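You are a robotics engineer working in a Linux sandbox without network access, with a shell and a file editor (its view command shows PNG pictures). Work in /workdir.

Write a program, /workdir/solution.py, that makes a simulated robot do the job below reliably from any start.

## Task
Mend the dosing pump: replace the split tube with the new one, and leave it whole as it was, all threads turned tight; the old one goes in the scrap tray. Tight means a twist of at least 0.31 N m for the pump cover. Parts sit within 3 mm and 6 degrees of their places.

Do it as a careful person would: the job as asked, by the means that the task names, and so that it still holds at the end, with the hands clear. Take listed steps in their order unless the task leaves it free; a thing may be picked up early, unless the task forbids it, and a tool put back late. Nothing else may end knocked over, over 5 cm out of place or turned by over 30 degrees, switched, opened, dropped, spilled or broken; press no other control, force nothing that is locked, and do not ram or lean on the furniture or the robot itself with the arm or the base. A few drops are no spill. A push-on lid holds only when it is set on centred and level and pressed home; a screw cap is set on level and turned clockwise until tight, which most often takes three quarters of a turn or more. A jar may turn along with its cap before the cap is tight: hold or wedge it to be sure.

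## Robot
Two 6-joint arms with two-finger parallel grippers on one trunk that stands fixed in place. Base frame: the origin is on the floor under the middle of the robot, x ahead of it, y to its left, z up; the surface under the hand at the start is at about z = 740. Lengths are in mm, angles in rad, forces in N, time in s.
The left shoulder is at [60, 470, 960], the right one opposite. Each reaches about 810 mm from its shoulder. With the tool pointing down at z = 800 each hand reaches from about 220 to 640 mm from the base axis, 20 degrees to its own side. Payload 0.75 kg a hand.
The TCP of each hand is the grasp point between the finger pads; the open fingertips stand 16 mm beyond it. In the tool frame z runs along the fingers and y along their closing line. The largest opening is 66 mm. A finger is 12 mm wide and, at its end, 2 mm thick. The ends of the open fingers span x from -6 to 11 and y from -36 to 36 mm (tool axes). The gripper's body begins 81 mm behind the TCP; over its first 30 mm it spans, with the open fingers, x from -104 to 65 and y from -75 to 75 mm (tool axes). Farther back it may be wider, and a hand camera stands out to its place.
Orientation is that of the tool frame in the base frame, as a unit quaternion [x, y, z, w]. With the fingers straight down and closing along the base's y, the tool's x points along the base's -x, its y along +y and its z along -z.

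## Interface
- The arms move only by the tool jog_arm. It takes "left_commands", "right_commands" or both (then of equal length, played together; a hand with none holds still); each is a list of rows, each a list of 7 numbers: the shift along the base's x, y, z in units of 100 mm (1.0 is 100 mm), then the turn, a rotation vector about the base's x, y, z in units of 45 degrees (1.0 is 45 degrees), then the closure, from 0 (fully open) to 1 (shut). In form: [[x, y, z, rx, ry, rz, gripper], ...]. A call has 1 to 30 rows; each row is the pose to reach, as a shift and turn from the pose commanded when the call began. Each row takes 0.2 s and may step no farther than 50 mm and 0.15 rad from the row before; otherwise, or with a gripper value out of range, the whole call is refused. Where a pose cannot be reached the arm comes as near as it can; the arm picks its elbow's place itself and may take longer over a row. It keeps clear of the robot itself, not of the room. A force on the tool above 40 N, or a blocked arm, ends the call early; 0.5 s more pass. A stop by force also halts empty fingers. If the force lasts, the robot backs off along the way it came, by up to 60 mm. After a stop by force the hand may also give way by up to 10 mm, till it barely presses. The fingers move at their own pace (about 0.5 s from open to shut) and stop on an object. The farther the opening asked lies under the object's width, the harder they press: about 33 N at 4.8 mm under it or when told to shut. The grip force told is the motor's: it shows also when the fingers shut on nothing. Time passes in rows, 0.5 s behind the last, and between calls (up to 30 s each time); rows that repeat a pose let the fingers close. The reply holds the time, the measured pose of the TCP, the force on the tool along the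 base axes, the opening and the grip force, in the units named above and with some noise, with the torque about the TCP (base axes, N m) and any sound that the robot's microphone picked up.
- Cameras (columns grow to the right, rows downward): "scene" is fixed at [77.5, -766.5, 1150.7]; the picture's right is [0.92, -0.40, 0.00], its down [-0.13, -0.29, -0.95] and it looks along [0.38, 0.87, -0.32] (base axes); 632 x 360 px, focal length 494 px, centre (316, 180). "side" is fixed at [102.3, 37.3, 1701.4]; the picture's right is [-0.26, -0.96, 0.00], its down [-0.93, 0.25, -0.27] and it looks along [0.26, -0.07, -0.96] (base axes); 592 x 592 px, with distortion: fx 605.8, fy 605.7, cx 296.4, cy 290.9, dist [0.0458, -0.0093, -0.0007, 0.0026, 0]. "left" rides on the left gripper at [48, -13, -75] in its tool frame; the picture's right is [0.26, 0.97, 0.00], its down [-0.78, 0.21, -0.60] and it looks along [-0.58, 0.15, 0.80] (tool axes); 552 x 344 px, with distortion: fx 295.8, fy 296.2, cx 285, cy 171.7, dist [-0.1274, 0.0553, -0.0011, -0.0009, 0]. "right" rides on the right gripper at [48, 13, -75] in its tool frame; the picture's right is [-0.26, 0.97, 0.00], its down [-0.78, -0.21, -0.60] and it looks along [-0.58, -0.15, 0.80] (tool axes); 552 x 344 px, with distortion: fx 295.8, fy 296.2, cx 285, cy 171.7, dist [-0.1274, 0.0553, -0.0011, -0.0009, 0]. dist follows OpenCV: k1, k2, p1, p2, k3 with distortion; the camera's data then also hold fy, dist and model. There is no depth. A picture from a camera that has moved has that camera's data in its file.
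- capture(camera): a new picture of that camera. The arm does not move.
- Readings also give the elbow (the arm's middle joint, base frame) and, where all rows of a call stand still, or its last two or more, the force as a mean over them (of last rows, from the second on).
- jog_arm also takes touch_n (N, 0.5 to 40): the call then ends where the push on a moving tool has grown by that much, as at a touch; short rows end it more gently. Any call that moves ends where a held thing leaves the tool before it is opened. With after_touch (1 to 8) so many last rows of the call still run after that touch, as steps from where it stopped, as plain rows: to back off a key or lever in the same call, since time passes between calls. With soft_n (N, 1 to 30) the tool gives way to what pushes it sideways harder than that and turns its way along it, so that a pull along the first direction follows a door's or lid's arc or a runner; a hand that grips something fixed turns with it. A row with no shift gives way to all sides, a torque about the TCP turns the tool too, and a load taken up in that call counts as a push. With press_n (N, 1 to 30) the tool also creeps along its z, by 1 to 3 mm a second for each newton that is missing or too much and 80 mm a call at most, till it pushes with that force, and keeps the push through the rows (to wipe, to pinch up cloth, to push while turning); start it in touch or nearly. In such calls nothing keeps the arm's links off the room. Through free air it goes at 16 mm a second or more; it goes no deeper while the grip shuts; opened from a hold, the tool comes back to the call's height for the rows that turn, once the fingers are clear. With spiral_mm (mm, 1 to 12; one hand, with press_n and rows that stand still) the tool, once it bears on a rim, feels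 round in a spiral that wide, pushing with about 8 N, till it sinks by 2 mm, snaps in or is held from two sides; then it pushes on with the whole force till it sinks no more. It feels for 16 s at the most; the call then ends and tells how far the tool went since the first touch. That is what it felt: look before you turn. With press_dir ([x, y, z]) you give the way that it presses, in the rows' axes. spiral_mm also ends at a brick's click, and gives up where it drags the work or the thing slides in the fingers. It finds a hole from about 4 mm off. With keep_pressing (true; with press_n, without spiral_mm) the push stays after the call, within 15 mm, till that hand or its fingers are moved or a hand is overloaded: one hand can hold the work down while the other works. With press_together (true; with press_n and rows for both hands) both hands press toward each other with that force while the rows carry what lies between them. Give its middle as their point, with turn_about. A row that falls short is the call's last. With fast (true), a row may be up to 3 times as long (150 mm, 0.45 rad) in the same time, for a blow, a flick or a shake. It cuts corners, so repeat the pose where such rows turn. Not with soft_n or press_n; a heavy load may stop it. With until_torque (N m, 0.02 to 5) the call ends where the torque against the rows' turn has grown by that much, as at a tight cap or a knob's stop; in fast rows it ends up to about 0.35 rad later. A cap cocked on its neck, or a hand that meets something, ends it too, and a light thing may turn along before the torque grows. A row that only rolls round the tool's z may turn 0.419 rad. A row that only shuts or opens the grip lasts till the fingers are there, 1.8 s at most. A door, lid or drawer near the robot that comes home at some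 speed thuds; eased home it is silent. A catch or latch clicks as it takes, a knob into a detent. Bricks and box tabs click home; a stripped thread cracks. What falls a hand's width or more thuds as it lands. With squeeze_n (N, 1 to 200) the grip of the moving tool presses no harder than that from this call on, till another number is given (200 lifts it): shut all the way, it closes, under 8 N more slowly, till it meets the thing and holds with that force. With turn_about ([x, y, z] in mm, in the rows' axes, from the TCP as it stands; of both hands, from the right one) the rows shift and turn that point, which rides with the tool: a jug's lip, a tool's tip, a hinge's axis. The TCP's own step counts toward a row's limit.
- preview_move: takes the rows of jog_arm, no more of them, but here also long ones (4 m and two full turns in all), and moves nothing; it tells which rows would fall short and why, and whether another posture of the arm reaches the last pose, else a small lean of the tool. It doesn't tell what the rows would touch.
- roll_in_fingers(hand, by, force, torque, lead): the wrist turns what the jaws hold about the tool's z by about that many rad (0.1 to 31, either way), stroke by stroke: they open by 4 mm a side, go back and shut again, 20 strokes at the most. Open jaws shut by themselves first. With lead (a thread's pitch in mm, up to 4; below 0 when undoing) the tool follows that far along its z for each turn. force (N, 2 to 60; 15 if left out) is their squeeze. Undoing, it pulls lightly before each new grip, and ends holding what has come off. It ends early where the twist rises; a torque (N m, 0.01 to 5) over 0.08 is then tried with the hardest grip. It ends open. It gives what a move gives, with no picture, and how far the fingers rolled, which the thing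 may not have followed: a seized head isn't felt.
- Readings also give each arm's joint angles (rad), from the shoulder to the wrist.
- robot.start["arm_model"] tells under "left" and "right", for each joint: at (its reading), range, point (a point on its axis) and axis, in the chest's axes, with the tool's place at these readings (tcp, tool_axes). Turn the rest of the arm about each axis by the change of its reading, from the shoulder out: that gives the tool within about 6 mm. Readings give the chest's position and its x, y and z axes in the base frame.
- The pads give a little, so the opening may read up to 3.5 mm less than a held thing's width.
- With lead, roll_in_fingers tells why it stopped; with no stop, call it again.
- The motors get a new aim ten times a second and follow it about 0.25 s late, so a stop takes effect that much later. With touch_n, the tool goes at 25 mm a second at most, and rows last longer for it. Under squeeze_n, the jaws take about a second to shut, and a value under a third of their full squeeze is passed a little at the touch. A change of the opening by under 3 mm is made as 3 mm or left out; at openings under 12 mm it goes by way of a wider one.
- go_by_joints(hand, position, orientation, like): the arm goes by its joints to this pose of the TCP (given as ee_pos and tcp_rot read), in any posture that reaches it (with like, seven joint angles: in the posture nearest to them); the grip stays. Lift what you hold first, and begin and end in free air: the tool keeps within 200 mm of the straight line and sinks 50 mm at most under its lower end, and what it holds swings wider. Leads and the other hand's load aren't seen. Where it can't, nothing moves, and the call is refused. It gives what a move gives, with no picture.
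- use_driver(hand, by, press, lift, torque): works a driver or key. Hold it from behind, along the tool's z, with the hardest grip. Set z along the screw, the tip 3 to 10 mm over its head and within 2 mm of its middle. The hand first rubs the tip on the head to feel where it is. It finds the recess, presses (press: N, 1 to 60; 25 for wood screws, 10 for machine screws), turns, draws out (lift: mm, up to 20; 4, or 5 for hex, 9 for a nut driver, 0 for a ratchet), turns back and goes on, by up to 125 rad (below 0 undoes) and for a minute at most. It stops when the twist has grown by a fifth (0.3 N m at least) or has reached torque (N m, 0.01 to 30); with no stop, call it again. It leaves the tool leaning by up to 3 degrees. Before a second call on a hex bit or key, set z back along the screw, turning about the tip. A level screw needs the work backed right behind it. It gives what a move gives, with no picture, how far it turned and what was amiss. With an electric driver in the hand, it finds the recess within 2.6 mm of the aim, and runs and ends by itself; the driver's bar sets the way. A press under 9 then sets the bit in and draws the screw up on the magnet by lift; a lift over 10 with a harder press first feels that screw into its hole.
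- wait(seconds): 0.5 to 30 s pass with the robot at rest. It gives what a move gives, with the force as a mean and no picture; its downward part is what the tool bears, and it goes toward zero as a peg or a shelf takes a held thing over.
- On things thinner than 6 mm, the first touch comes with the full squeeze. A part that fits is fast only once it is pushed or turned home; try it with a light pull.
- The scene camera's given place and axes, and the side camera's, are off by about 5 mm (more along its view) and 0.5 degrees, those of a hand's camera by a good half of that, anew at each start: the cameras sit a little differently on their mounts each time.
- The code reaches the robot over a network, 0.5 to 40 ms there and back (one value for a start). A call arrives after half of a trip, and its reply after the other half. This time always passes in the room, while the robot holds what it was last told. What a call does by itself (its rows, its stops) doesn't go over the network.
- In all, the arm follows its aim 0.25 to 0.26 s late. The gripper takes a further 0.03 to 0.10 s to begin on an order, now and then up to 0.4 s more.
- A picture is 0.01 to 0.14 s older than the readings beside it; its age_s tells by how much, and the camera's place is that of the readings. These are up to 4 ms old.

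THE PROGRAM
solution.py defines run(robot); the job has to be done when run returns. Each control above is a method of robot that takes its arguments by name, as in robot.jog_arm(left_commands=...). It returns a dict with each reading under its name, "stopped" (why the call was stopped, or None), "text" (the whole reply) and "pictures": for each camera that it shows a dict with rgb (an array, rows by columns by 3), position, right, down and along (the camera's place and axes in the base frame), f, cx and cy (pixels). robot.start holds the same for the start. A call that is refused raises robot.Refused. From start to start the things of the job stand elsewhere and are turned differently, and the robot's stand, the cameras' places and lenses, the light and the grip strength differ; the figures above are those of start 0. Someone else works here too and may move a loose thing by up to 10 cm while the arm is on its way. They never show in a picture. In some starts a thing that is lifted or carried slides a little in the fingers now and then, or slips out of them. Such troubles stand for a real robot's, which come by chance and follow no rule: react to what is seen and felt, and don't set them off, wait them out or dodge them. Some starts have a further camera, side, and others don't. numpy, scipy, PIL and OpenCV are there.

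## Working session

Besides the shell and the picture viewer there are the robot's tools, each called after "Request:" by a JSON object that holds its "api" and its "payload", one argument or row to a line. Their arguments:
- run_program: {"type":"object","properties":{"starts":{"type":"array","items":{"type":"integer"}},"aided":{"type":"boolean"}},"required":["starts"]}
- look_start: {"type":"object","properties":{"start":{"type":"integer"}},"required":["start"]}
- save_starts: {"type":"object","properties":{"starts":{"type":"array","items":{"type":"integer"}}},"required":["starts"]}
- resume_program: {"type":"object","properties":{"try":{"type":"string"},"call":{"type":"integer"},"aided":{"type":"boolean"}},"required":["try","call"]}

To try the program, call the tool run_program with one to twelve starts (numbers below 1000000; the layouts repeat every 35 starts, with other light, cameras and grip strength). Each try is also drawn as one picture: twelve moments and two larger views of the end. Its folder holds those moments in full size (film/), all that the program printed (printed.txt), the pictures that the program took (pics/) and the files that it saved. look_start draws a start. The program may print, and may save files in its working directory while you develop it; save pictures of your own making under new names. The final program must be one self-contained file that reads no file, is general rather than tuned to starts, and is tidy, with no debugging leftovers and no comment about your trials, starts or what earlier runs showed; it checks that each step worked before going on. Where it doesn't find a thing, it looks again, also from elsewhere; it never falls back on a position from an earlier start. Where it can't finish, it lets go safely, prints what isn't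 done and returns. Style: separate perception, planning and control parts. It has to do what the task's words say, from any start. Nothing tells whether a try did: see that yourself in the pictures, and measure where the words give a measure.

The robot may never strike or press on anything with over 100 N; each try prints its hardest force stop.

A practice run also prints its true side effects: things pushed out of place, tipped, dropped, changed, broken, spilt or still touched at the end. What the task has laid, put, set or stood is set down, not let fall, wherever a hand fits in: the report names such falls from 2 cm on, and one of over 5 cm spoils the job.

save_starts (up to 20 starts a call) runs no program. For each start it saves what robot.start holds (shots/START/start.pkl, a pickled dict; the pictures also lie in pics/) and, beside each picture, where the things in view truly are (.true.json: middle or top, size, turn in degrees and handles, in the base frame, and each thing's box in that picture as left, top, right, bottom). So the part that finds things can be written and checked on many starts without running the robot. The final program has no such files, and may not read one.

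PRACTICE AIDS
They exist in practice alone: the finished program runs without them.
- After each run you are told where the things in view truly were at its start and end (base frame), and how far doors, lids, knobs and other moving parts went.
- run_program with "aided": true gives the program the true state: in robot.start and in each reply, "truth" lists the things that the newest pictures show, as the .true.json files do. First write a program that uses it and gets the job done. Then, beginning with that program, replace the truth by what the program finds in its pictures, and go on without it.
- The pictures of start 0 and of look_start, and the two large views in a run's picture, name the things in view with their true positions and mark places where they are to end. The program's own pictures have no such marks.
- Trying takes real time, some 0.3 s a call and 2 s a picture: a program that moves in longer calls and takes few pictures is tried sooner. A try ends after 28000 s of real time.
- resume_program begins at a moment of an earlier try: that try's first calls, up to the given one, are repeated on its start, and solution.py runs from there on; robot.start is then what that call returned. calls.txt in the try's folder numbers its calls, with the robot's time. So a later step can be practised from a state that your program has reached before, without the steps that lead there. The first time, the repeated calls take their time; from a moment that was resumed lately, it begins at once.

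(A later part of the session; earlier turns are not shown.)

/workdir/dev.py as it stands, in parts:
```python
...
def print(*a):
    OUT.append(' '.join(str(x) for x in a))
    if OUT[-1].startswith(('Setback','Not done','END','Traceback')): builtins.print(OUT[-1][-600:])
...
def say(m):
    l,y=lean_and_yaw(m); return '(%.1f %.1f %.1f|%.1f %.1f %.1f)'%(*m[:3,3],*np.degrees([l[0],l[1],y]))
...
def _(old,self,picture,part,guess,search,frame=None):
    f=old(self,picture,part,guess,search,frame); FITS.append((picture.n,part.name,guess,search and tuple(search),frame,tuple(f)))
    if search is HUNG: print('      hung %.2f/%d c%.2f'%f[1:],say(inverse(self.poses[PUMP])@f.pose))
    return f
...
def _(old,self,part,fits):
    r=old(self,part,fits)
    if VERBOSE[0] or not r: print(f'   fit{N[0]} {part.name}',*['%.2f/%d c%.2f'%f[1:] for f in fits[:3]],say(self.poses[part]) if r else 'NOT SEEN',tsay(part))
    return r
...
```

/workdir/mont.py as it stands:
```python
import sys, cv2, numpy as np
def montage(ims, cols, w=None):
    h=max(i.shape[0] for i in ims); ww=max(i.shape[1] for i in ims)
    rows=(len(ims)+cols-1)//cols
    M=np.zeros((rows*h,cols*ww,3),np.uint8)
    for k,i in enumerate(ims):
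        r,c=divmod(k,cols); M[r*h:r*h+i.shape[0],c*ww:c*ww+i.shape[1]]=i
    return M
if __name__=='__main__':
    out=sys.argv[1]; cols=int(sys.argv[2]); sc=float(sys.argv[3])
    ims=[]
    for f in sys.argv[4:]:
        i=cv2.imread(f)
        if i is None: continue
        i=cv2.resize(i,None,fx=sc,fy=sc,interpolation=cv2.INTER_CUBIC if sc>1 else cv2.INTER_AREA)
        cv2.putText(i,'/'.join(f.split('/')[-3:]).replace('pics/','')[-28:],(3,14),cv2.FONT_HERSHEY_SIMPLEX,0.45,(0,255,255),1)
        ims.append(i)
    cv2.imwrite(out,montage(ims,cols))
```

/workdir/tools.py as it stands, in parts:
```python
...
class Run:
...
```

```bash
cd /workdir; grep -v "settle\|level\|   fit" runs/017_start0/dev.txt | sed 's/STOP stopped in row \([0-9]*\).*/STOP row \1/' | cut -c1-170
```

```text
mounts [array([ 51.68, -12.59, -76.24]), array([ 46.37,  10.33, -73.91])]
   anywhere3 pump 0.81/361 c0.45 (364.5 -10.2 806.4|-0.5 2.4 -89.1) T(370 -15.3 807|t0 y-91)
   anywhere8 pump T(370 -15.3 807|t0 y-91)
   anywhere10 scrap tray 0.87/213 c0.75 (401.7 -200.9 742.4|-0.4 2.8 -89.9) 0.85/209 c0.75 (402.0 -200.9 742.1|-0.5 2.7 90.1) T(397 -193 745|t0 y-88)
   anywhere13 new tube 0.97/173 c0.82 (366.6 120.4 746.9|0.0 0.0 -86.0) 0.95/172 c0.83 (366.3 120.4 747.0|0.2 0.4 -86.0) T(357 114 745|t0 y-88)
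   spots (372.0 -351.0 721.0|0.0 0.0 -92.1) room 73 (450.0 -408.0 740.0|0.0 0.0 -92.1) room 49
Done: find the parts.
   anywhere18 pump 0.68/551 c0.31 (368.3 -14.9 807.1|0.3 -0.6 -92.6) T(370 -15.3 807|t0 y-91)
[26] close_on r (366.1 -15.4 868.4|0.4 2.8 -92.9) s562 F 10 14 0 M -0.13 -0.08 -0.1 tw-0.11 w 11.2
[28] roll r (366.5 -16.6 871.8|0.3 2.9 -136.6) s563 F 3 5 -4 M -0.42 0.12 -0.2 tw-0.22 w 11.0
[41] close_on r (366.3 -15.4 872.4|-0.4 0.1 42.8) s560 F -8 -13 0 M 0.3 -0.02 -0.01 tw-0.01 w 11.0
[42] roll r (367.0 -15.1 873.2|-0.5 0.4 122.9) s562 F -4 -6 1 M -0.09 -0.03 -0.1 tw-0.10 w 11.0
   plan cover right (0.0 0.0 64.0|0.0 10.0 0.0) [559, 322]
[59] close_on r (364.7 -14.6 872.3|8.2 5.8 -57.4) s547 F 0 0 2 M -0.06 0.16 0.11 tw0.08 w 11.0
[68] STOP row 6
[68] lower r (367.6 -350.8 780.7|10.0 0.8 -92.6) s322 F -1 -1 0 M 0.16 -0.32 0.06 tw0.12 w 11.0
Done: take the cover off.
   plan rotor right (0.0 0.0 37.0|-1.5 4.8 18.0) [541, 397]
[79] close_on r (365.6 -15.8 845.5|5.3 1.5 -73.7) s541 F 1 4 4 M -0.2 0.09 -0.08 tw-0.09 w 20.0
      hung 288.00/0 c0.15 (-2.7 0.6 21.9|7.7 1.5 0.9)
      hung 232.00/0 c0.49 (-1.1 -0.9 2.2|0.5 1.5 0.8)
   hangs False rotor (-2.4 0.5 22.0|7.5 1.2 -0.2) T(-1 -2 21|t9 y1) tube T(-2 1 9|t10 y2)
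[94] lower r (455.9 -407.4 815.8|4.8 -0.3 -74.8) s401 F -3 2 7 M -1.02 -0.66 -0.57 tw-0.51 w 20.2
Done: take the rotor out.
   plan split tube right (0.0 -71.8 26.0|0.0 0.0 0.0) [517, 411]
[105] close_on r (293.5 -15.5 832.8|-0.7 -11.2 -90.2) s501 F 1 4 6 M -0.17 0.1 -0.06 tw-0.02 w 14.0
[113] STOP row 7
[113] lower r (350.9 -196.6 772.1|3.1 1.7 -89.8) s396 F -1 0 0 M 0.19 -0.13 0.07 tw0.08 w 14.0
Done: put the split tube in the scrap tray.
   plan new tube left (0.0 -71.8 26.0|0.0 0.0 0.0) [425, 542]
   anywhere119 pump 0.89/386 c0.66 (381.8 -7.6 808.4|-0.5 -0.5 -88.3) T(369 -15.3 807|t0 y-91)
   plan new tube left (0.0 -71.8 26.0|0.0 0.0 0.0) [425, 542]
[128] close_on l (290.5 117.4 771.1|-0.4 0.4 -85.6) s421 F -2 3 4 M -0.26 -0.07 0.07 tw0.07 w 13.8
[133] rel new tube (-0.0 0.4 33.2|-0.2 0.9 -0.4) T(-0 2 33|t1 y1) 0.72 0.71 F -7 14 0
[138] rel new tube (-2.4 -1.3 10.6|0.4 7.6 -0.9) T(-1 -0 9|t6 y0) 0.76 0.72 F 8 -17 -3
[142] rel new tube (-0.6 0.8 15.1|-0.0 6.8 -1.5) T(2 2 14|t5 y-1) 0.82 0.73 F -7 15 0
[147] rel new tube (0.4 0.4 14.2|-0.2 6.2 -1.6) T(3 1 13|t5 y-1) 0.84 0.73 F 8 -15 -1
[152] rel new tube (1.2 0.7 1.1|-0.3 -0.3 -1.2) T(1 1 0|t0 y1) 0.86 0.75 F 4 -4 8
[158] rel new tube (1.0 1.1 1.4|0.0 -0.1 -0.3) T(1 2 0|t0 y1) 0.83 0.89 0.92 F 7 -14 -2
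Done: fit the new tube.
   plan rotor right (0.0 0.0 37.0|1.5 4.8 -18.0) [389, 553]
   plan rotor right (0.0 0.0 37.0|-1.5 4.8 18.0) [400, 542]
   anywhere165 rotor 0.98/111 c0.77 (434.4 -407.5 739.1|1.3 1.2 89.7) 0.97/115 c0.76 (434.6 -407.9 738.7|0.0 0.0 -90.1) T(442 -406 740|t0 y-89)
   plan rotor right (0.0 0.0 37.0|-1.5 4.8 18.0) [382, 542]
[179] close_on r (435.7 -406.4 775.6|4.8 1.6 -72.3) s384 F 0 0 0 M -0.07 0.14 -0.01 tw-0.02 w 20.2
[185] rel rotor (-0.2 0.9 34.4|-0.3 0.8 -0.9) T(1 0 34|t1 y0) 0.92 0.79 F 0 2 2
[190] rel rotor (0.3 -0.8 23.1|-0.4 -0.0 -0.4) T(1 -1 22|t0 y1) 0.92 0.78 F -1 0 -4
[193] rel rotor (-0.4 -0.1 1.9|-0.1 0.8 0.3) T(-0 -0 0|t0 y2) 0.93 0.49 0.54 F -4 -5 7
[199] rel rotor (0.3 -0.0 0.8|-0.2 -0.5 0.6) T(-0 -0 0|t0 y2) 0.69 0.96 0.99 F -8 -13 -2
Done: fit the rotor.
   plan cover right (0.0 0.0 64.0|0.0 5.0 0.0) [326, 540]
   plan cover right (0.0 0.0 64.0|0.0 5.0 0.0) [326, 546]
[210] close_on r (377.7 -354.9 780.8|4.7 -0.0 -91.1) s333 F 2 -2 5 M 0.27 -0.03 0.1 tw0.10 w 11.0
   anywhere213 pump T(370 -15.3 807|t0 y-91)
[216] rel cover (-2.7 -0.1 28.9|-1.5 -0.4 0.0) T(-2 -1 22|t5 y0) 0.56 0.63 0.56 0.66 F 4 7 -3
[221] rel cover (-1.4 1.7 11.3|0.2 0.3 -0.9) T(-0 -0 4|t0 y0) 0.55 0.55 0.56 0.58 F 2 4 8
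[226] rel cover (-1.4 1.7 11.2|0.4 0.2 -0.2) T(0 -1 4|t0 y0) 0.54 0.54 0.59 0.58 F 3 3 6
[231] rel cover (-1.3 1.6 11.1|0.2 0.2 0.2) T(0 0 4|t0 y0) 0.54 0.54 0.58 0.59 F 10 13 10
[233] rel cover (-1.8 1.8 10.8|0.5 0.9 0.0) T(0 0 4|t0 y0) 0.55 0.54 0.59 0.58 F 8 9 17
[238] rel cover (-1.1 1.4 10.5|0.2 0.1 0.0) T(1 0 4|t0 y1) 0.56 0.59 0.55 0.58 F 11 13 10
[243] rel cover (-0.0 0.6 8.9|-0.3 -1.1 1.5) T(-1 -0 4|t0 y1) 0.57 0.82 0.59 0.59 F 14 11 18
[245] rel cover (-1.3 0.9 5.5|0.4 0.6 0.6) T(0 0 4|t0 y1) 0.91 0.85 0.58 0.59 F 16 17 17
[251] rel cover (0.8 -0.6 4.9|-0.5 -1.4 0.4) T(0 0 4|t0 y0) 0.66 1.00 1.00 F -8 -13 -2
[255] roll r (361.0 -44.5 941.1|-1.0 1.1 81.4) s556 F -1 0 -3 M 0.13 -0.03 0.12 tw0.12 w 66.0
[263] close_on r (364.5 -19.1 874.6|0.4 0.1 86.9) s554 F 4 5 -1 M -0.03 0.08 -0.11 tw-0.11 w 11.0
[266] roll r (364.3 -21.2 872.5|0.0 0.2 -112.6) s554 F -5 -6 0 M 0.01 0.02 0.17 tw0.17 w 11.0
[275] roll r (356.1 -43.3 938.1|0.5 0.5 62.3) s548 F 5 8 -1 M -0.09 0.0 0.13 tw0.13 w 66.0
[282] close_on r (364.7 -19.6 870.9|-0.1 -0.2 67.6) s554 F -6 -10 2 M -0.03 -0.02 0.01 tw0.01 w 11.0
[285] STOP row 11
[285] roll r (365.0 -19.9 869.3|-0.5 -0.0 -92.1) s555 F 0 1 2 M 0.06 0.1 -0.15 tw-0.15 w 11.0
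[286] roll r (365.0 -19.9 869.3|-0.5 -0.0 -92.1) s555 F 0 0 3 M 0.19 0.27 0.54 tw0.54 w 11.0
[287] roll r (364.9 -20.0 869.4|-0.5 -0.0 -93.1) s555 F -2 -4 -1 M 0.1 -0.04 0.71 tw0.71 w 11.0
Done: screw the cover on tight.
END 292 calls 419.2 s; cpu 25 new tubeT(-1 2 0|t0 y1) rotorT(-1 -0 0|t0 y2) coverT(-1 -0 2|t0 y162)
```

```bash
cd /workdir; grep -v "settle\|level" runs/017_start2/dev.txt | sed 's/STOP stopped in row \([0-9]*\).*/STOP row \1/' | cut -c1-150 | head -50
```

```text
mounts [array([ 49.49, -15.23, -76.13]), array([ 49.21,  12.01, -77.67])]
   anywhere3 pump 0.73/360 c0.43 (458.1 28.8 806.2|-1.6 -1.1 -73.0) T(451.4 32.1 807|t0 y-74)
   fit3 pump 360.00/0 c0.43 (458.1 28.8 806.2|-1.6 -1.1 -73.0) T(451.4 32.1 807|t0 y-74)
   fit5 pump 348.00/0 c0.52 (455.2 27.9 801.6|-1.9 -1.1 -72.7) T(451.4 32.1 807|t0 y-74)
   fit8 pump 332.00/0 c0.47 (442.5 32.8 804.0|-1.8 3.6 -73.1) T(451.4 32.1 807|t0 y-74)
   anywhere11 scrap tray T(428 -126 745|t0 y-91)
   fit11 scrap tray NOT SEEN T(428 -126 745|t0 y-91)
   anywhere13 scrap tray 0.90/225 c0.64 (430.0 -118.9 743.6|-0.2 1.0 -89.9) 0.88/228 c0.63 (430.0 -118.8 743.5|-0.1 1.0 90.1) T(428 -126 745|t0 y-91)
   fit13 scrap tray 228.00/0 c0.63 225.00/0 c0.64 (430.0 -118.8 743.5|-0.1 1.0 90.1) T(428 -126 745|t0 y-91)
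   anywhere16 new tube 0.96/165 c0.70 (490.4 181.0 749.5|0.7 0.4 -101.2) 0.96/162 c0.70 (491.1 181.2 748.7|0.0 0.0 -101.3) T(480.4 169.2 745|t0 y-102)
   fit16 new tube 162.00/0 c0.70 165.00/0 c0.70 (491.1 181.2 748.7|0.0 0.0 -101.3) T(480.4 169.2 745|t0 y-102)
   spots (465.0 339.0 721.0|0.0 0.0 -73.6) room 75 (360.0 324.0 740.0|0.0 0.0 -73.6) room 58
Done: find the parts.
   fit20 pump 578.00/0 c0.41 (466.5 43.4 808.9|0.0 -0.6 -73.4) T(451.4 32.1 807|t0 y-74)
   fit20 cover 62.00/1 c0.82 59.00/1 c0.81 (463.1 43.5 805.3|-0.0 0.0 -73.4) T(452 32 806.5|t0 y-74)
   fit23 cover 123.00/0 c0.50 (463.3 43.3 806.4|0.0 -0.1 -73.5) T(452 32 806.5|t0 y-74)
[25] close_on l (463.3 43.8 868.4|0.4 0.2 106.4) s598 F -13 13 0 M -0.12 -0.17 0.05 tw0.05 w 10.8
[26] TEXT ['left hand out of reach, approached as far as the arm can: row 4 (row 4: joint 6 at its end (1 is at the shoulder); short by 2.0 mm and 0.1
[27] TEXT ['left hand out of reach, approached as far as the arm can: row 1 (row 1: joint 6 at its end (1 is at the shoulder); short by 1.0 mm and 0.1
[27] roll l (463.1 43.0 868.5|-0.1 -0.1 127.7) s596 F 11 -12 7 M 0.39 -0.07 -0.52 tw-0.52 w 12.9
   fit34 pump 533.00/0 c0.35 (462.1 44.6 806.7|0.5 -0.0 -73.4) T(451.4 32.1 807|t0 y-74)
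   fit34 cover 85.00/1 c0.56 85.00/1 c0.56 (462.8 41.2 805.9|-0.0 0.0 -62.5) T(452 32 807.5|t0 y-63)
   fit40 cover 119.00/0 c0.52 (463.3 41.1 806.5|0.0 -0.1 -62.6) T(452 32 807.5|t0 y-63)
[43] close_on l (463.9 40.2 870.6|-0.1 -0.3 117.2) s599 F -1 0 2 M -0.02 0.07 0.08 tw0.08 w 11.2
[44] TEXT ['left hand out of reach, approached as far as the arm can: row 2 (row 2: joint 6 at its end (1 is at the shoulder); short by 1.0 mm and 0.0
[45] TEXT ['left hand out of reach, approached as far as the arm can: row 1 (row 1: joint 6 at its end (1 is at the shoulder); short by 1.0 mm and 0.1
[45] roll l (464.2 40.3 870.7|0.0 -0.1 127.4) s600 F 10 -11 6 M 0.35 0.0 -0.43 tw-0.43 w 11.2
   fit52 pump 539.00/0 c0.36 (461.9 41.5 807.1|0.1 0.1 -73.4) T(451.4 32.1 807|t0 y-74)
   fit52 cover 83.00/0 c0.77 85.00/0 c0.79 (465.6 42.1 805.9|1.6 -2.2 -54.7) T(452 32 807.5|t0 y-55)
   fit56 cover 122.00/0 c0.54 125.00/0 c0.52 124.00/0 c0.53 (462.8 41.7 807.1|0.7 0.8 -54.5) T(452 32 807.5|t0 y-55)
[61] close_on l (463.4 40.9 868.5|-0.1 0.0 -54.5) s598 F 12 -13 0 M -0.09 0.09 -0.1 tw-0.10 w 10.8
[62] roll l (462.8 42.2 870.8|0.3 0.4 106.5) s599 F -15 15 -7 M -0.28 -0.08 -0.2 tw-0.20 w 11.2
   fit68 pump 561.00/0 c0.41 (462.8 40.7 807.0|-0.6 0.0 -72.0) T(450.3 33.4 807|t0 y-73)
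   fit68 cover 80.00/1 c0.86 63.00/1 c0.84 (462.2 44.7 806.7|-0.0 0.0 106.4) T(451 34 808.5|t0 y106)
   fit72 cover 124.00/0 c0.50 (462.7 44.1 808.6|0.0 -0.1 106.1) T(451 34 808.5|t0 y106)
[74] close_on l (462.4 45.6 871.7|0.1 0.1 106.4) s596 F -14 13 0 M -0.24 -0.07 0.04 tw0.04 w 10.8
[75] TEXT ['left hand out of reach, approached as far as the arm can: row 4 (row 4: joint 6 at its end (1 is at the shoulder); short by 2.0 mm and 0.1
[76] TEXT ['left hand out of reach, approached as far as the arm can: row 1 (row 1: joint 6 at its end (1 is at the shoulder); short by 1.0 mm and 0.1
[76] roll l (462.1 45.4 871.8|0.2 0.2 128.3) s596 F 4 -5 6 M 0.07 0.02 -0.13 tw-0.13 w 10.8
   fit83 pump 508.00/0 c0.38 (461.8 45.4 807.0|0.4 -0.0 -72.1) T(451.3 33.4 807|t0 y-73)
   fit83 cover 80.00/1 c0.83 82.00/1 c0.82 (462.6 42.3 807.2|0.0 -0.0 128.0) T(451 33 809.5|t0 y128)
   fit87 cover 126.00/0 c0.51 (462.7 43.1 808.8|-0.0 0.0 128.0) T(451 33 809.5|t0 y128)
[92] close_on l (461.5 44.4 870.2|0.1 0.3 -52.0) s596 F -14 14 0 M -0.13 -0.07 0.13 tw0.13 w 11.2
[93] roll l (463.8 41.5 872.1|-1.0 0.4 111.0) s598 F 12 -13 6 M 0.17 0.14 -0.14 tw-0.14 w 11.2
   fit99 pump 540.00/0 c0.39 (462.9 41.0 807.4|-0.4 -0.0 -72.0) T(451.3 33.4 807|t0 y-73)
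   anywhere99 cover 0.98/51 c0.68 (462.5 43.8 809.5|-0.1 0.2 -68.3) 0.98/51 c0.67 (462.5 44.0 809.2|0.0 0.2 111.7) T(451 34 810.5|t0 y-69)
   fit99 cover 82.00/0 c0.66 48.00/0 c0.67 82.00/0 c0.65 (462.5 43.8 809.5|-0.1 0.2 -68.3) T(451 34 810.5|t0 y-69)
   fit102 cover 122.00/0 c0.50 (462.9 44.0 810.4|-0.0 0.1 -68.5) T(451 34 810.5|t0 y-69)
[106] close_on l (462.8 43.5 874.2|0.0 0.0 111.3) s597 F 12 -14 4 M 0.15 0.06 0.05 tw0.05 w 10.8
[107] TEXT ['left hand out of reach, approached as far as the arm can: row 3 (row 3: joint 6 at its end (1 is at the shoulder); short by 1.0 mm and 0.
```

```bash
cd /workdir; sed -i "s|'%.2f/%d c%.2f'%f\[1:\]|'%.2f/%d c%.2f'%(f.share,f.edges,f.colour)|; s|'      hung %.2f/%d c%.2f'%f\[1:\]|'      hung %.2f/%d c%.2f'%(f.share,f.edges,f.colour)|" dev.py; cat > lg.sh <<'E'
#!/bin/bash
# lg.sh run [grep -v pattern]
grep -v "${2:-settle\|level\|   fit}" /workdir/runs/$1/dev.txt | sed 's/STOP stopped in row \([0-9]*\).*as much as was asked.*/STOP row \1/; s/-0\.0/0.0/g' | cut -c1-165
E
chmod +x lg.sh; ./lg.sh 017_start23 | sed -n '4,200p' | head -75; python3 - <<'E'
from tools import *
r=Run('017_start0')
for f in r.fits:
    if f[0] in (208,213,216,221,245) : print(f[0],f[1],say(f[2]),f[3][0][0],say(f[5][0]),np.round(f[5][1:],2))
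print([n for n in r.log if n>200])
E
```

```text
   anywhere7 pump 0.66/380 c0.55 (475.9 -45.9 801.0|-4.2 -0.3 -86.1) T(467 -25.2 807|t0 y-87)
   anywhere9 pump T(467 -25.2 807|t0 y-87)
   anywhere15 scrap tray 0.95/103 c0.44 (393.4 -177.1 742.2|0.0 0.1 -89.3) 0.92/101 c0.59 (397.0 -178.5 737.0|-0.6 -0.2 90.0) T(390 -187 745|t0 y-91)
   anywhere18 new tube 0.98/191 c0.85 (365.4 141.1 746.9|0.0 0.0 79.5) 0.97/195 c0.86 (364.9 140.9 748.6|0.1 1.8 79.6) T(360.3 142.9 745|t0 y82)
   spots (303.0 -312.0 721.0|0.0 0.0 -90.2) room 61 (330.0 -48.0 740.0|0.0 0.0 -90.2) room 42
Done: find the parts.
   anywhere23 pump 0.76/542 c0.36 (466.0 -10.8 807.3|-0.3 -0.5 -84.8) T(467 -25.2 807|t0 y-87)
[29] close_on r (463.3 -8.0 869.8|5.2 -4.6 -84.4) s599 F 11 13 7 M -0.26 0.45 -0.1 tw-0.12 w 11.5
[31] roll r (466.0 -9.6 872.7|6.3 -4.6 -142.9) s597 F -8 -11 -2 M 0.06 -0.3 -0.14 tw-0.11 w 11.1
[47] close_on r (468.6 -9.6 873.4|6.0 -5.3 35.9) s597 F -2 0 7 M 0.04 0.03 0.14 tw0.15 w 11.1
[48] roll r (463.2 -9.5 873.5|5.3 -3.3 129.0) s601 F 0 3 14 M -0.16 0.65 -0.26 tw-0.31 w 11.7
   anywhere55 pump 0.69/561 c0.46 (466.6 -11.2 806.7|0.1 -0.3 -84.7) T(467 -25.2 807|t0 y-87)
Setback: no hand can move the cover.
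   anywhere58 pump 0.71/586 c0.42 (464.2 -10.4 807.7|0.5 0.1 -84.6) T(467 -25.2 807|t0 y-87)
   anywhere58 cover 1.00/49 c0.82 (465.5 -13.7 809.2|0.0 0.0 -51.5) 1.00/50 c0.82 (465.1 -13.4 809.2|0.3 0.4 -51.5) T(467 -25 810.5|t0 y-54)
[68] close_on r (464.7 -13.6 872.8|4.5 -3.8 -51.6) s599 F -4 -5 9 M -0.34 0.39 0.02 tw0.03 w 11.7
[70] roll r (465.5 -14.3 872.1|3.5 -4.3 -143.3) s601 F 10 8 9 M -0.39 0.34 -0.16 tw-0.15 w 10.9
[85] close_on r (466.3 -11.9 874.6|5.3 -4.8 36.7) s598 F 13 14 7 M 0.07 0.05 0.04 tw0.04 w 10.9
[86] roll r (460.4 -12.1 876.8|4.9 -4.1 162.7) s597 F 4 6 8 M 0.01 0.5 -0.26 tw-0.30 w 10.9
   plan cover right (0.0 0.0 64.0|0.0 -30.0 180.0) [579, 354]
[105] close_on r (469.1 -13.7 875.8|-6.7 -29.2 165.0) s578 F 8 13 0 M 0.01 0.01 0.07 tw0.07 w 10.9
[114] STOP stopped in row 6 (right hand): the force on the tool changed
[114] lower r (301.8 -315.5 781.2|-30.7 -0.3 89.0) s351 F 1 0 -1 M 0.13 0.08 0.1 tw0.04 w 10.9
Done: take the cover off.
   plan rotor right (0.0 0.0 37.0|6.2 19.0 -18.0) [559, 435]
[128] close_on r (464.7 -8.2 844.7|19.9 -4.6 -102.6) s558 F -5 -6 0 M -0.13 0.04 0.03 tw0.02 w 19.9
      hung 78.00/0 c0.21 (2.1 -2.4 21.1|7.8 0.5 -0.3)
      hung 52.00/0 c0.36 (0.3 0.2 1.9|0.2 0.2 0.5)
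   hangs False rotor (1.1 -1.4 21.4|7.6 0.6 0.1) T(1 -4 21|t8 y1) tube T(0 2 5|t6 y-0)
[144] STOP stopped in row 4 (right hand): the force on the tool changed
[144] lower r (328.1 -47.6 781.6|17.0 -5.4 -108.4) s441 F 2 3 0 M 0.03 0.07 0.07 tw0.05 w 19.9
Done: take the rotor out.
   plan split tube right (0.0 -71.8 26.0|0.0 5.0 0.0) [554, 403]
[159] close_on r (393.3 -16.1 832.9|4.9 -5.1 -84.2) s543 F -3 -3 0 M 0.05 0.08 0.07 tw0.07 w 13.8
[167] STOP stopped in row 6 (right hand): the force on the tool changed
[167] lower r (343.8 -178.1 774.4|4.5 1.3 -89.5) s399 F 0 1 2 M 0.1 0.07 0.01 tw0.02 w 13.9
Done: put the split tube in the scrap tray.
   plan new tube left (0.0 -71.8 26.0|0.0 -10.0 180.0) [527, 562]
   plan new tube left (0.0 -71.8 26.0|0.0 -10.0 180.0) [527, 578]
[183] close_on l (434.5 134.1 773.2|9.8 -1.6 -100.7) s522 F 2 -3 4 M 0.09 0.02 0.09 tw0.08 w 13.9
[190] rel new tube (0.6 -0.7 29.2|0.0 0.1 -0.7) T(1 -0 29|t0 y-1) 0.82 0.84 F 14 -18 -1
[195] rel new tube (0.6 -0.6 13.5|-0.4 -7.1 1.5) T(-2 1 13|t7 y2) 0.81 0.81 F -10 13 -1
[200] rel new tube (-0.9 -0.9 0.4|0.0 0.6 -0.1) T(-1 0 0|t0 y-0) 0.87 0.76 F -10 14 3
[206] rel new tube (1.1 0.4 1.4|-0.1 0.0 0.3) T(1 1 0|t0 y-0) 0.84 0.84 0.84 F -2 1 -4
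Done: fit the new tube.
   plan rotor right (0.0 0.0 37.0|4.6 14.3 -18.0) [452, 560]
   anywhere211 pump 0.83/708 c0.41 (464.3 -9.3 806.9|0.1 0.1 -84.4) T(468 -24 807|t0 y-86)
   plan rotor right (0.0 0.0 37.0|6.2 19.0 -18.0) [436, 558]
   anywhere214 rotor 0.94/88 c0.68 (334.4 6.8 743.2|-0.2 0.8 -108.1) 0.93/89 c0.68 (334.7 6.8 743.4|0.0 0.0 -107.8) T(337 -4 745|t0 y-109)
   plan rotor right (0.0 0.0 37.0|9.3 28.5 -18.0) [450, 530]
[230] close_on r (336.8 5.1 778.6|24.2 -17.4 -125.2) s451 F 1 2 0 M -0.1 0.08 0.03 tw0.02 w 19.9
   anywhere236 pump T(468 -24 807|t0 y-86)
[239] rel rotor (0.3 -2.3 34.7|0.6 0.4 0.2) T(1 -4 34|t1 y-1) 0.82 0.71 F 11 10 -2
[244] rel rotor (0.3 -0.9 22.4|0.0 0.3 -3.0) T(1 -2 21|t2 y-2) 0.82 0.74 F -1 0 -4
[247] rel rotor (-0.3 0.3 0.8|0.0 0.5 -0.1) T(0 0 0|t2 y1) 0.84 0.73 F -11 -10 9
[253] rel rotor (0.2 -0.4 1.8|-1.3 -0.5 3.3) T(0 0 0|t0 y3) 0.71 0.87 0.89 F 8 7 -3
Done: fit the rotor.
   plan cover right (0.0 0.0 64.0|0.0 25.0 0.0) [252, 560]
   plan cover right (0.0 0.0 64.0|0.0 25.0 0.0) [252, 567]
[267] close_on r (304.3 -309.9 782.4|25.2 -0.6 -91.0) s253 F -4 -5 24 M 0.22 -0.14 0.03 tw0.03 w 10.9
   anywhere270 pump T(468 -24 807|t0 y-86)
[273] rel cover (1.2 0.8 30.7|0.1 -0.1 0.1) T(-4 2 40|t1 y-1) 0.85 0.83 0.48 0.47 F 6 6 -4
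Setback: the pump is not where it was.
[281] STOP stopped in row 3 (right hand): the force on the tool changed
[283] lower r (464.4 -7.1 873.2|24.7 2.1 -84.4) s567 F -6 -6 3 M 0.06 -0.13 0.03 tw0.03 w 10.9
   anywhere289 pump 0.67/571 c0.41 (466.5 -13.0 804.6|-0.9 0.5 -84.5) T(468 -24 807|t0 y-86)
[297] close_on r (464.6 -2.6 878.0|6.4 -5.6 -84.2) s599 F -13 -17 1 M 0.01 0.12 0.11 tw0.10 w 11.2
[299] roll r (455.0 2.0 875.9|6.1 -4.4 -141.5) s600 F -18 -19 0 M 0.06 0.15 -0.14 tw-0.16 w 10.9
   anywhere306 pump 0.65/480 c0.47 (465.8 -5.2 807.8|0.8 -0.2 -84.6) T(468 -24 807|t0 y-86)
   anywhere306 cover 1.00/81 c0.60 (459.2 2.5 806.1|-2.4 -7.1 38.5) 1.00/78 c0.59 (458.7 2.2 806.2|-2.6 -6.6 -141.4) T(458 -10 805.5|t10 y-144)
Setback: the cover is not on the pump.
   plan cover right (0.0 0.0 64.0|0.0 25.0 0.0) [532, 566]
   anywhere309 pump 0.66/535 c0.44 (466.6 -8.5 808.5|0.1 -0.4 -84.3) T(468 -24 807|t0 y-86)
   plan cover right (0.0 0.0 64.0|0.0 25.0 0.0) [532, 566]
[318] close_on r (455.3 2.3 867.5|15.7 -19.7 -140.5) s540 F -7 -10 4 M -0.25 0.09 0.02 tw0.09 w 11.5
208 cover (378.5 -353.1 718.8|0.0 -0.0 -91.8) 8 (377.9 -353.8 716.7|0.0 0.2 -91.5) [126.     0.95   0.56]
213 cover (366.9 -12.7 855.9|0.1 0.2 -91.5) 14 (367.6 -13.2 851.8|0.1 0.1 -91.1) [99.    0.52  0.35]
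213 cover (366.9 -12.7 855.9|0.1 0.2 -91.5) 14 (367.1 -16.2 853.3|-2.7 0.3 -92.0) [87.    0.31  0.12]
213 pump (368.4 -14.4 807.0|0.0 0.0 -91.9) 22 (368.1 -14.0 805.0|1.1 0.8 -91.8) [472.     0.56   0.29]
216 cover (368.2 -14.6 836.6|0.9 0.9 -92.2) 14 (368.3 -12.1 835.5|0.9 0.9 -91.7) [91.    0.56  0.32]
216 cover (368.2 -14.6 836.6|0.9 0.9 -92.2) 14 (368.1 -9.0 834.6|4.5 0.8 -92.3) [93.    0.63  0.33]
216 pump (368.1 -14.0 805.0|1.1 0.8 -91.8) 8 (368.2 -14.4 805.1|1.0 0.7 -92.1) [491.     0.56   0.28]
216 pump (368.1 -14.0 805.0|1.1 0.8 -91.8) 22 (368.6 -14.1 806.5|1.3 -0.6 -91.8) [501.     0.66   0.28]
221 cover (369.8 -11.7 818.1|1.6 -0.8 -91.8) 14 (369.6 -12.7 818.4|1.6 -0.8 -92.5) [96.    0.55  0.32]
221 cover (369.8 -11.7 818.1|1.6 -0.8 -91.8) 14 (369.4 -14.8 817.9|-0.8 -0.6 -92.2) [95.    0.55  0.32]
221 pump (368.6 -14.1 806.5|1.3 -0.6 -91.8) 8 (368.1 -13.8 807.0|1.3 -0.6 -91.6) [524.     0.56   0.29]
221 pump (368.6 -14.1 806.5|1.3 -0.6 -91.8) 22 (368.1 -13.7 806.8|1.8 -0.6 -91.5) [547.     0.58   0.3 ]
245 cover (369.1 -16.8 815.9|2.0 -1.1 -93.1) 14 (368.6 -16.9 812.8|2.0 -1.0 -92.9) [89.    0.91  0.42]
245 cover (369.1 -16.8 815.9|2.0 -1.1 -93.1) 14 (368.4 -17.2 812.8|1.7 -0.8 -92.8) [93.    0.85  0.45]
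245 pump (368.0 -17.6 807.0|1.4 -0.6 -93.4) 8 (367.7 -18.0 807.3|1.5 -0.5 -93.5) [518.     0.58   0.3 ]
245 pump (368.0 -17.6 807.0|1.4 -0.6 -93.4) 22 (367.8 -17.7 807.1|2.3 -0.8 -93.4) [534.     0.59   0.31]
[201, 204, 208, 213, 216, 221, 226, 231, 233, 238, 243, 245, 251, 254, 258, 274, 279]
```

```bash
cd /workdir; python3 tools.py 3 1.0 017_start0:213,216,221 raw 017_start0:213,216,221 raw 017_start23:270,273,278 && echo ok
```

```text
ok
```

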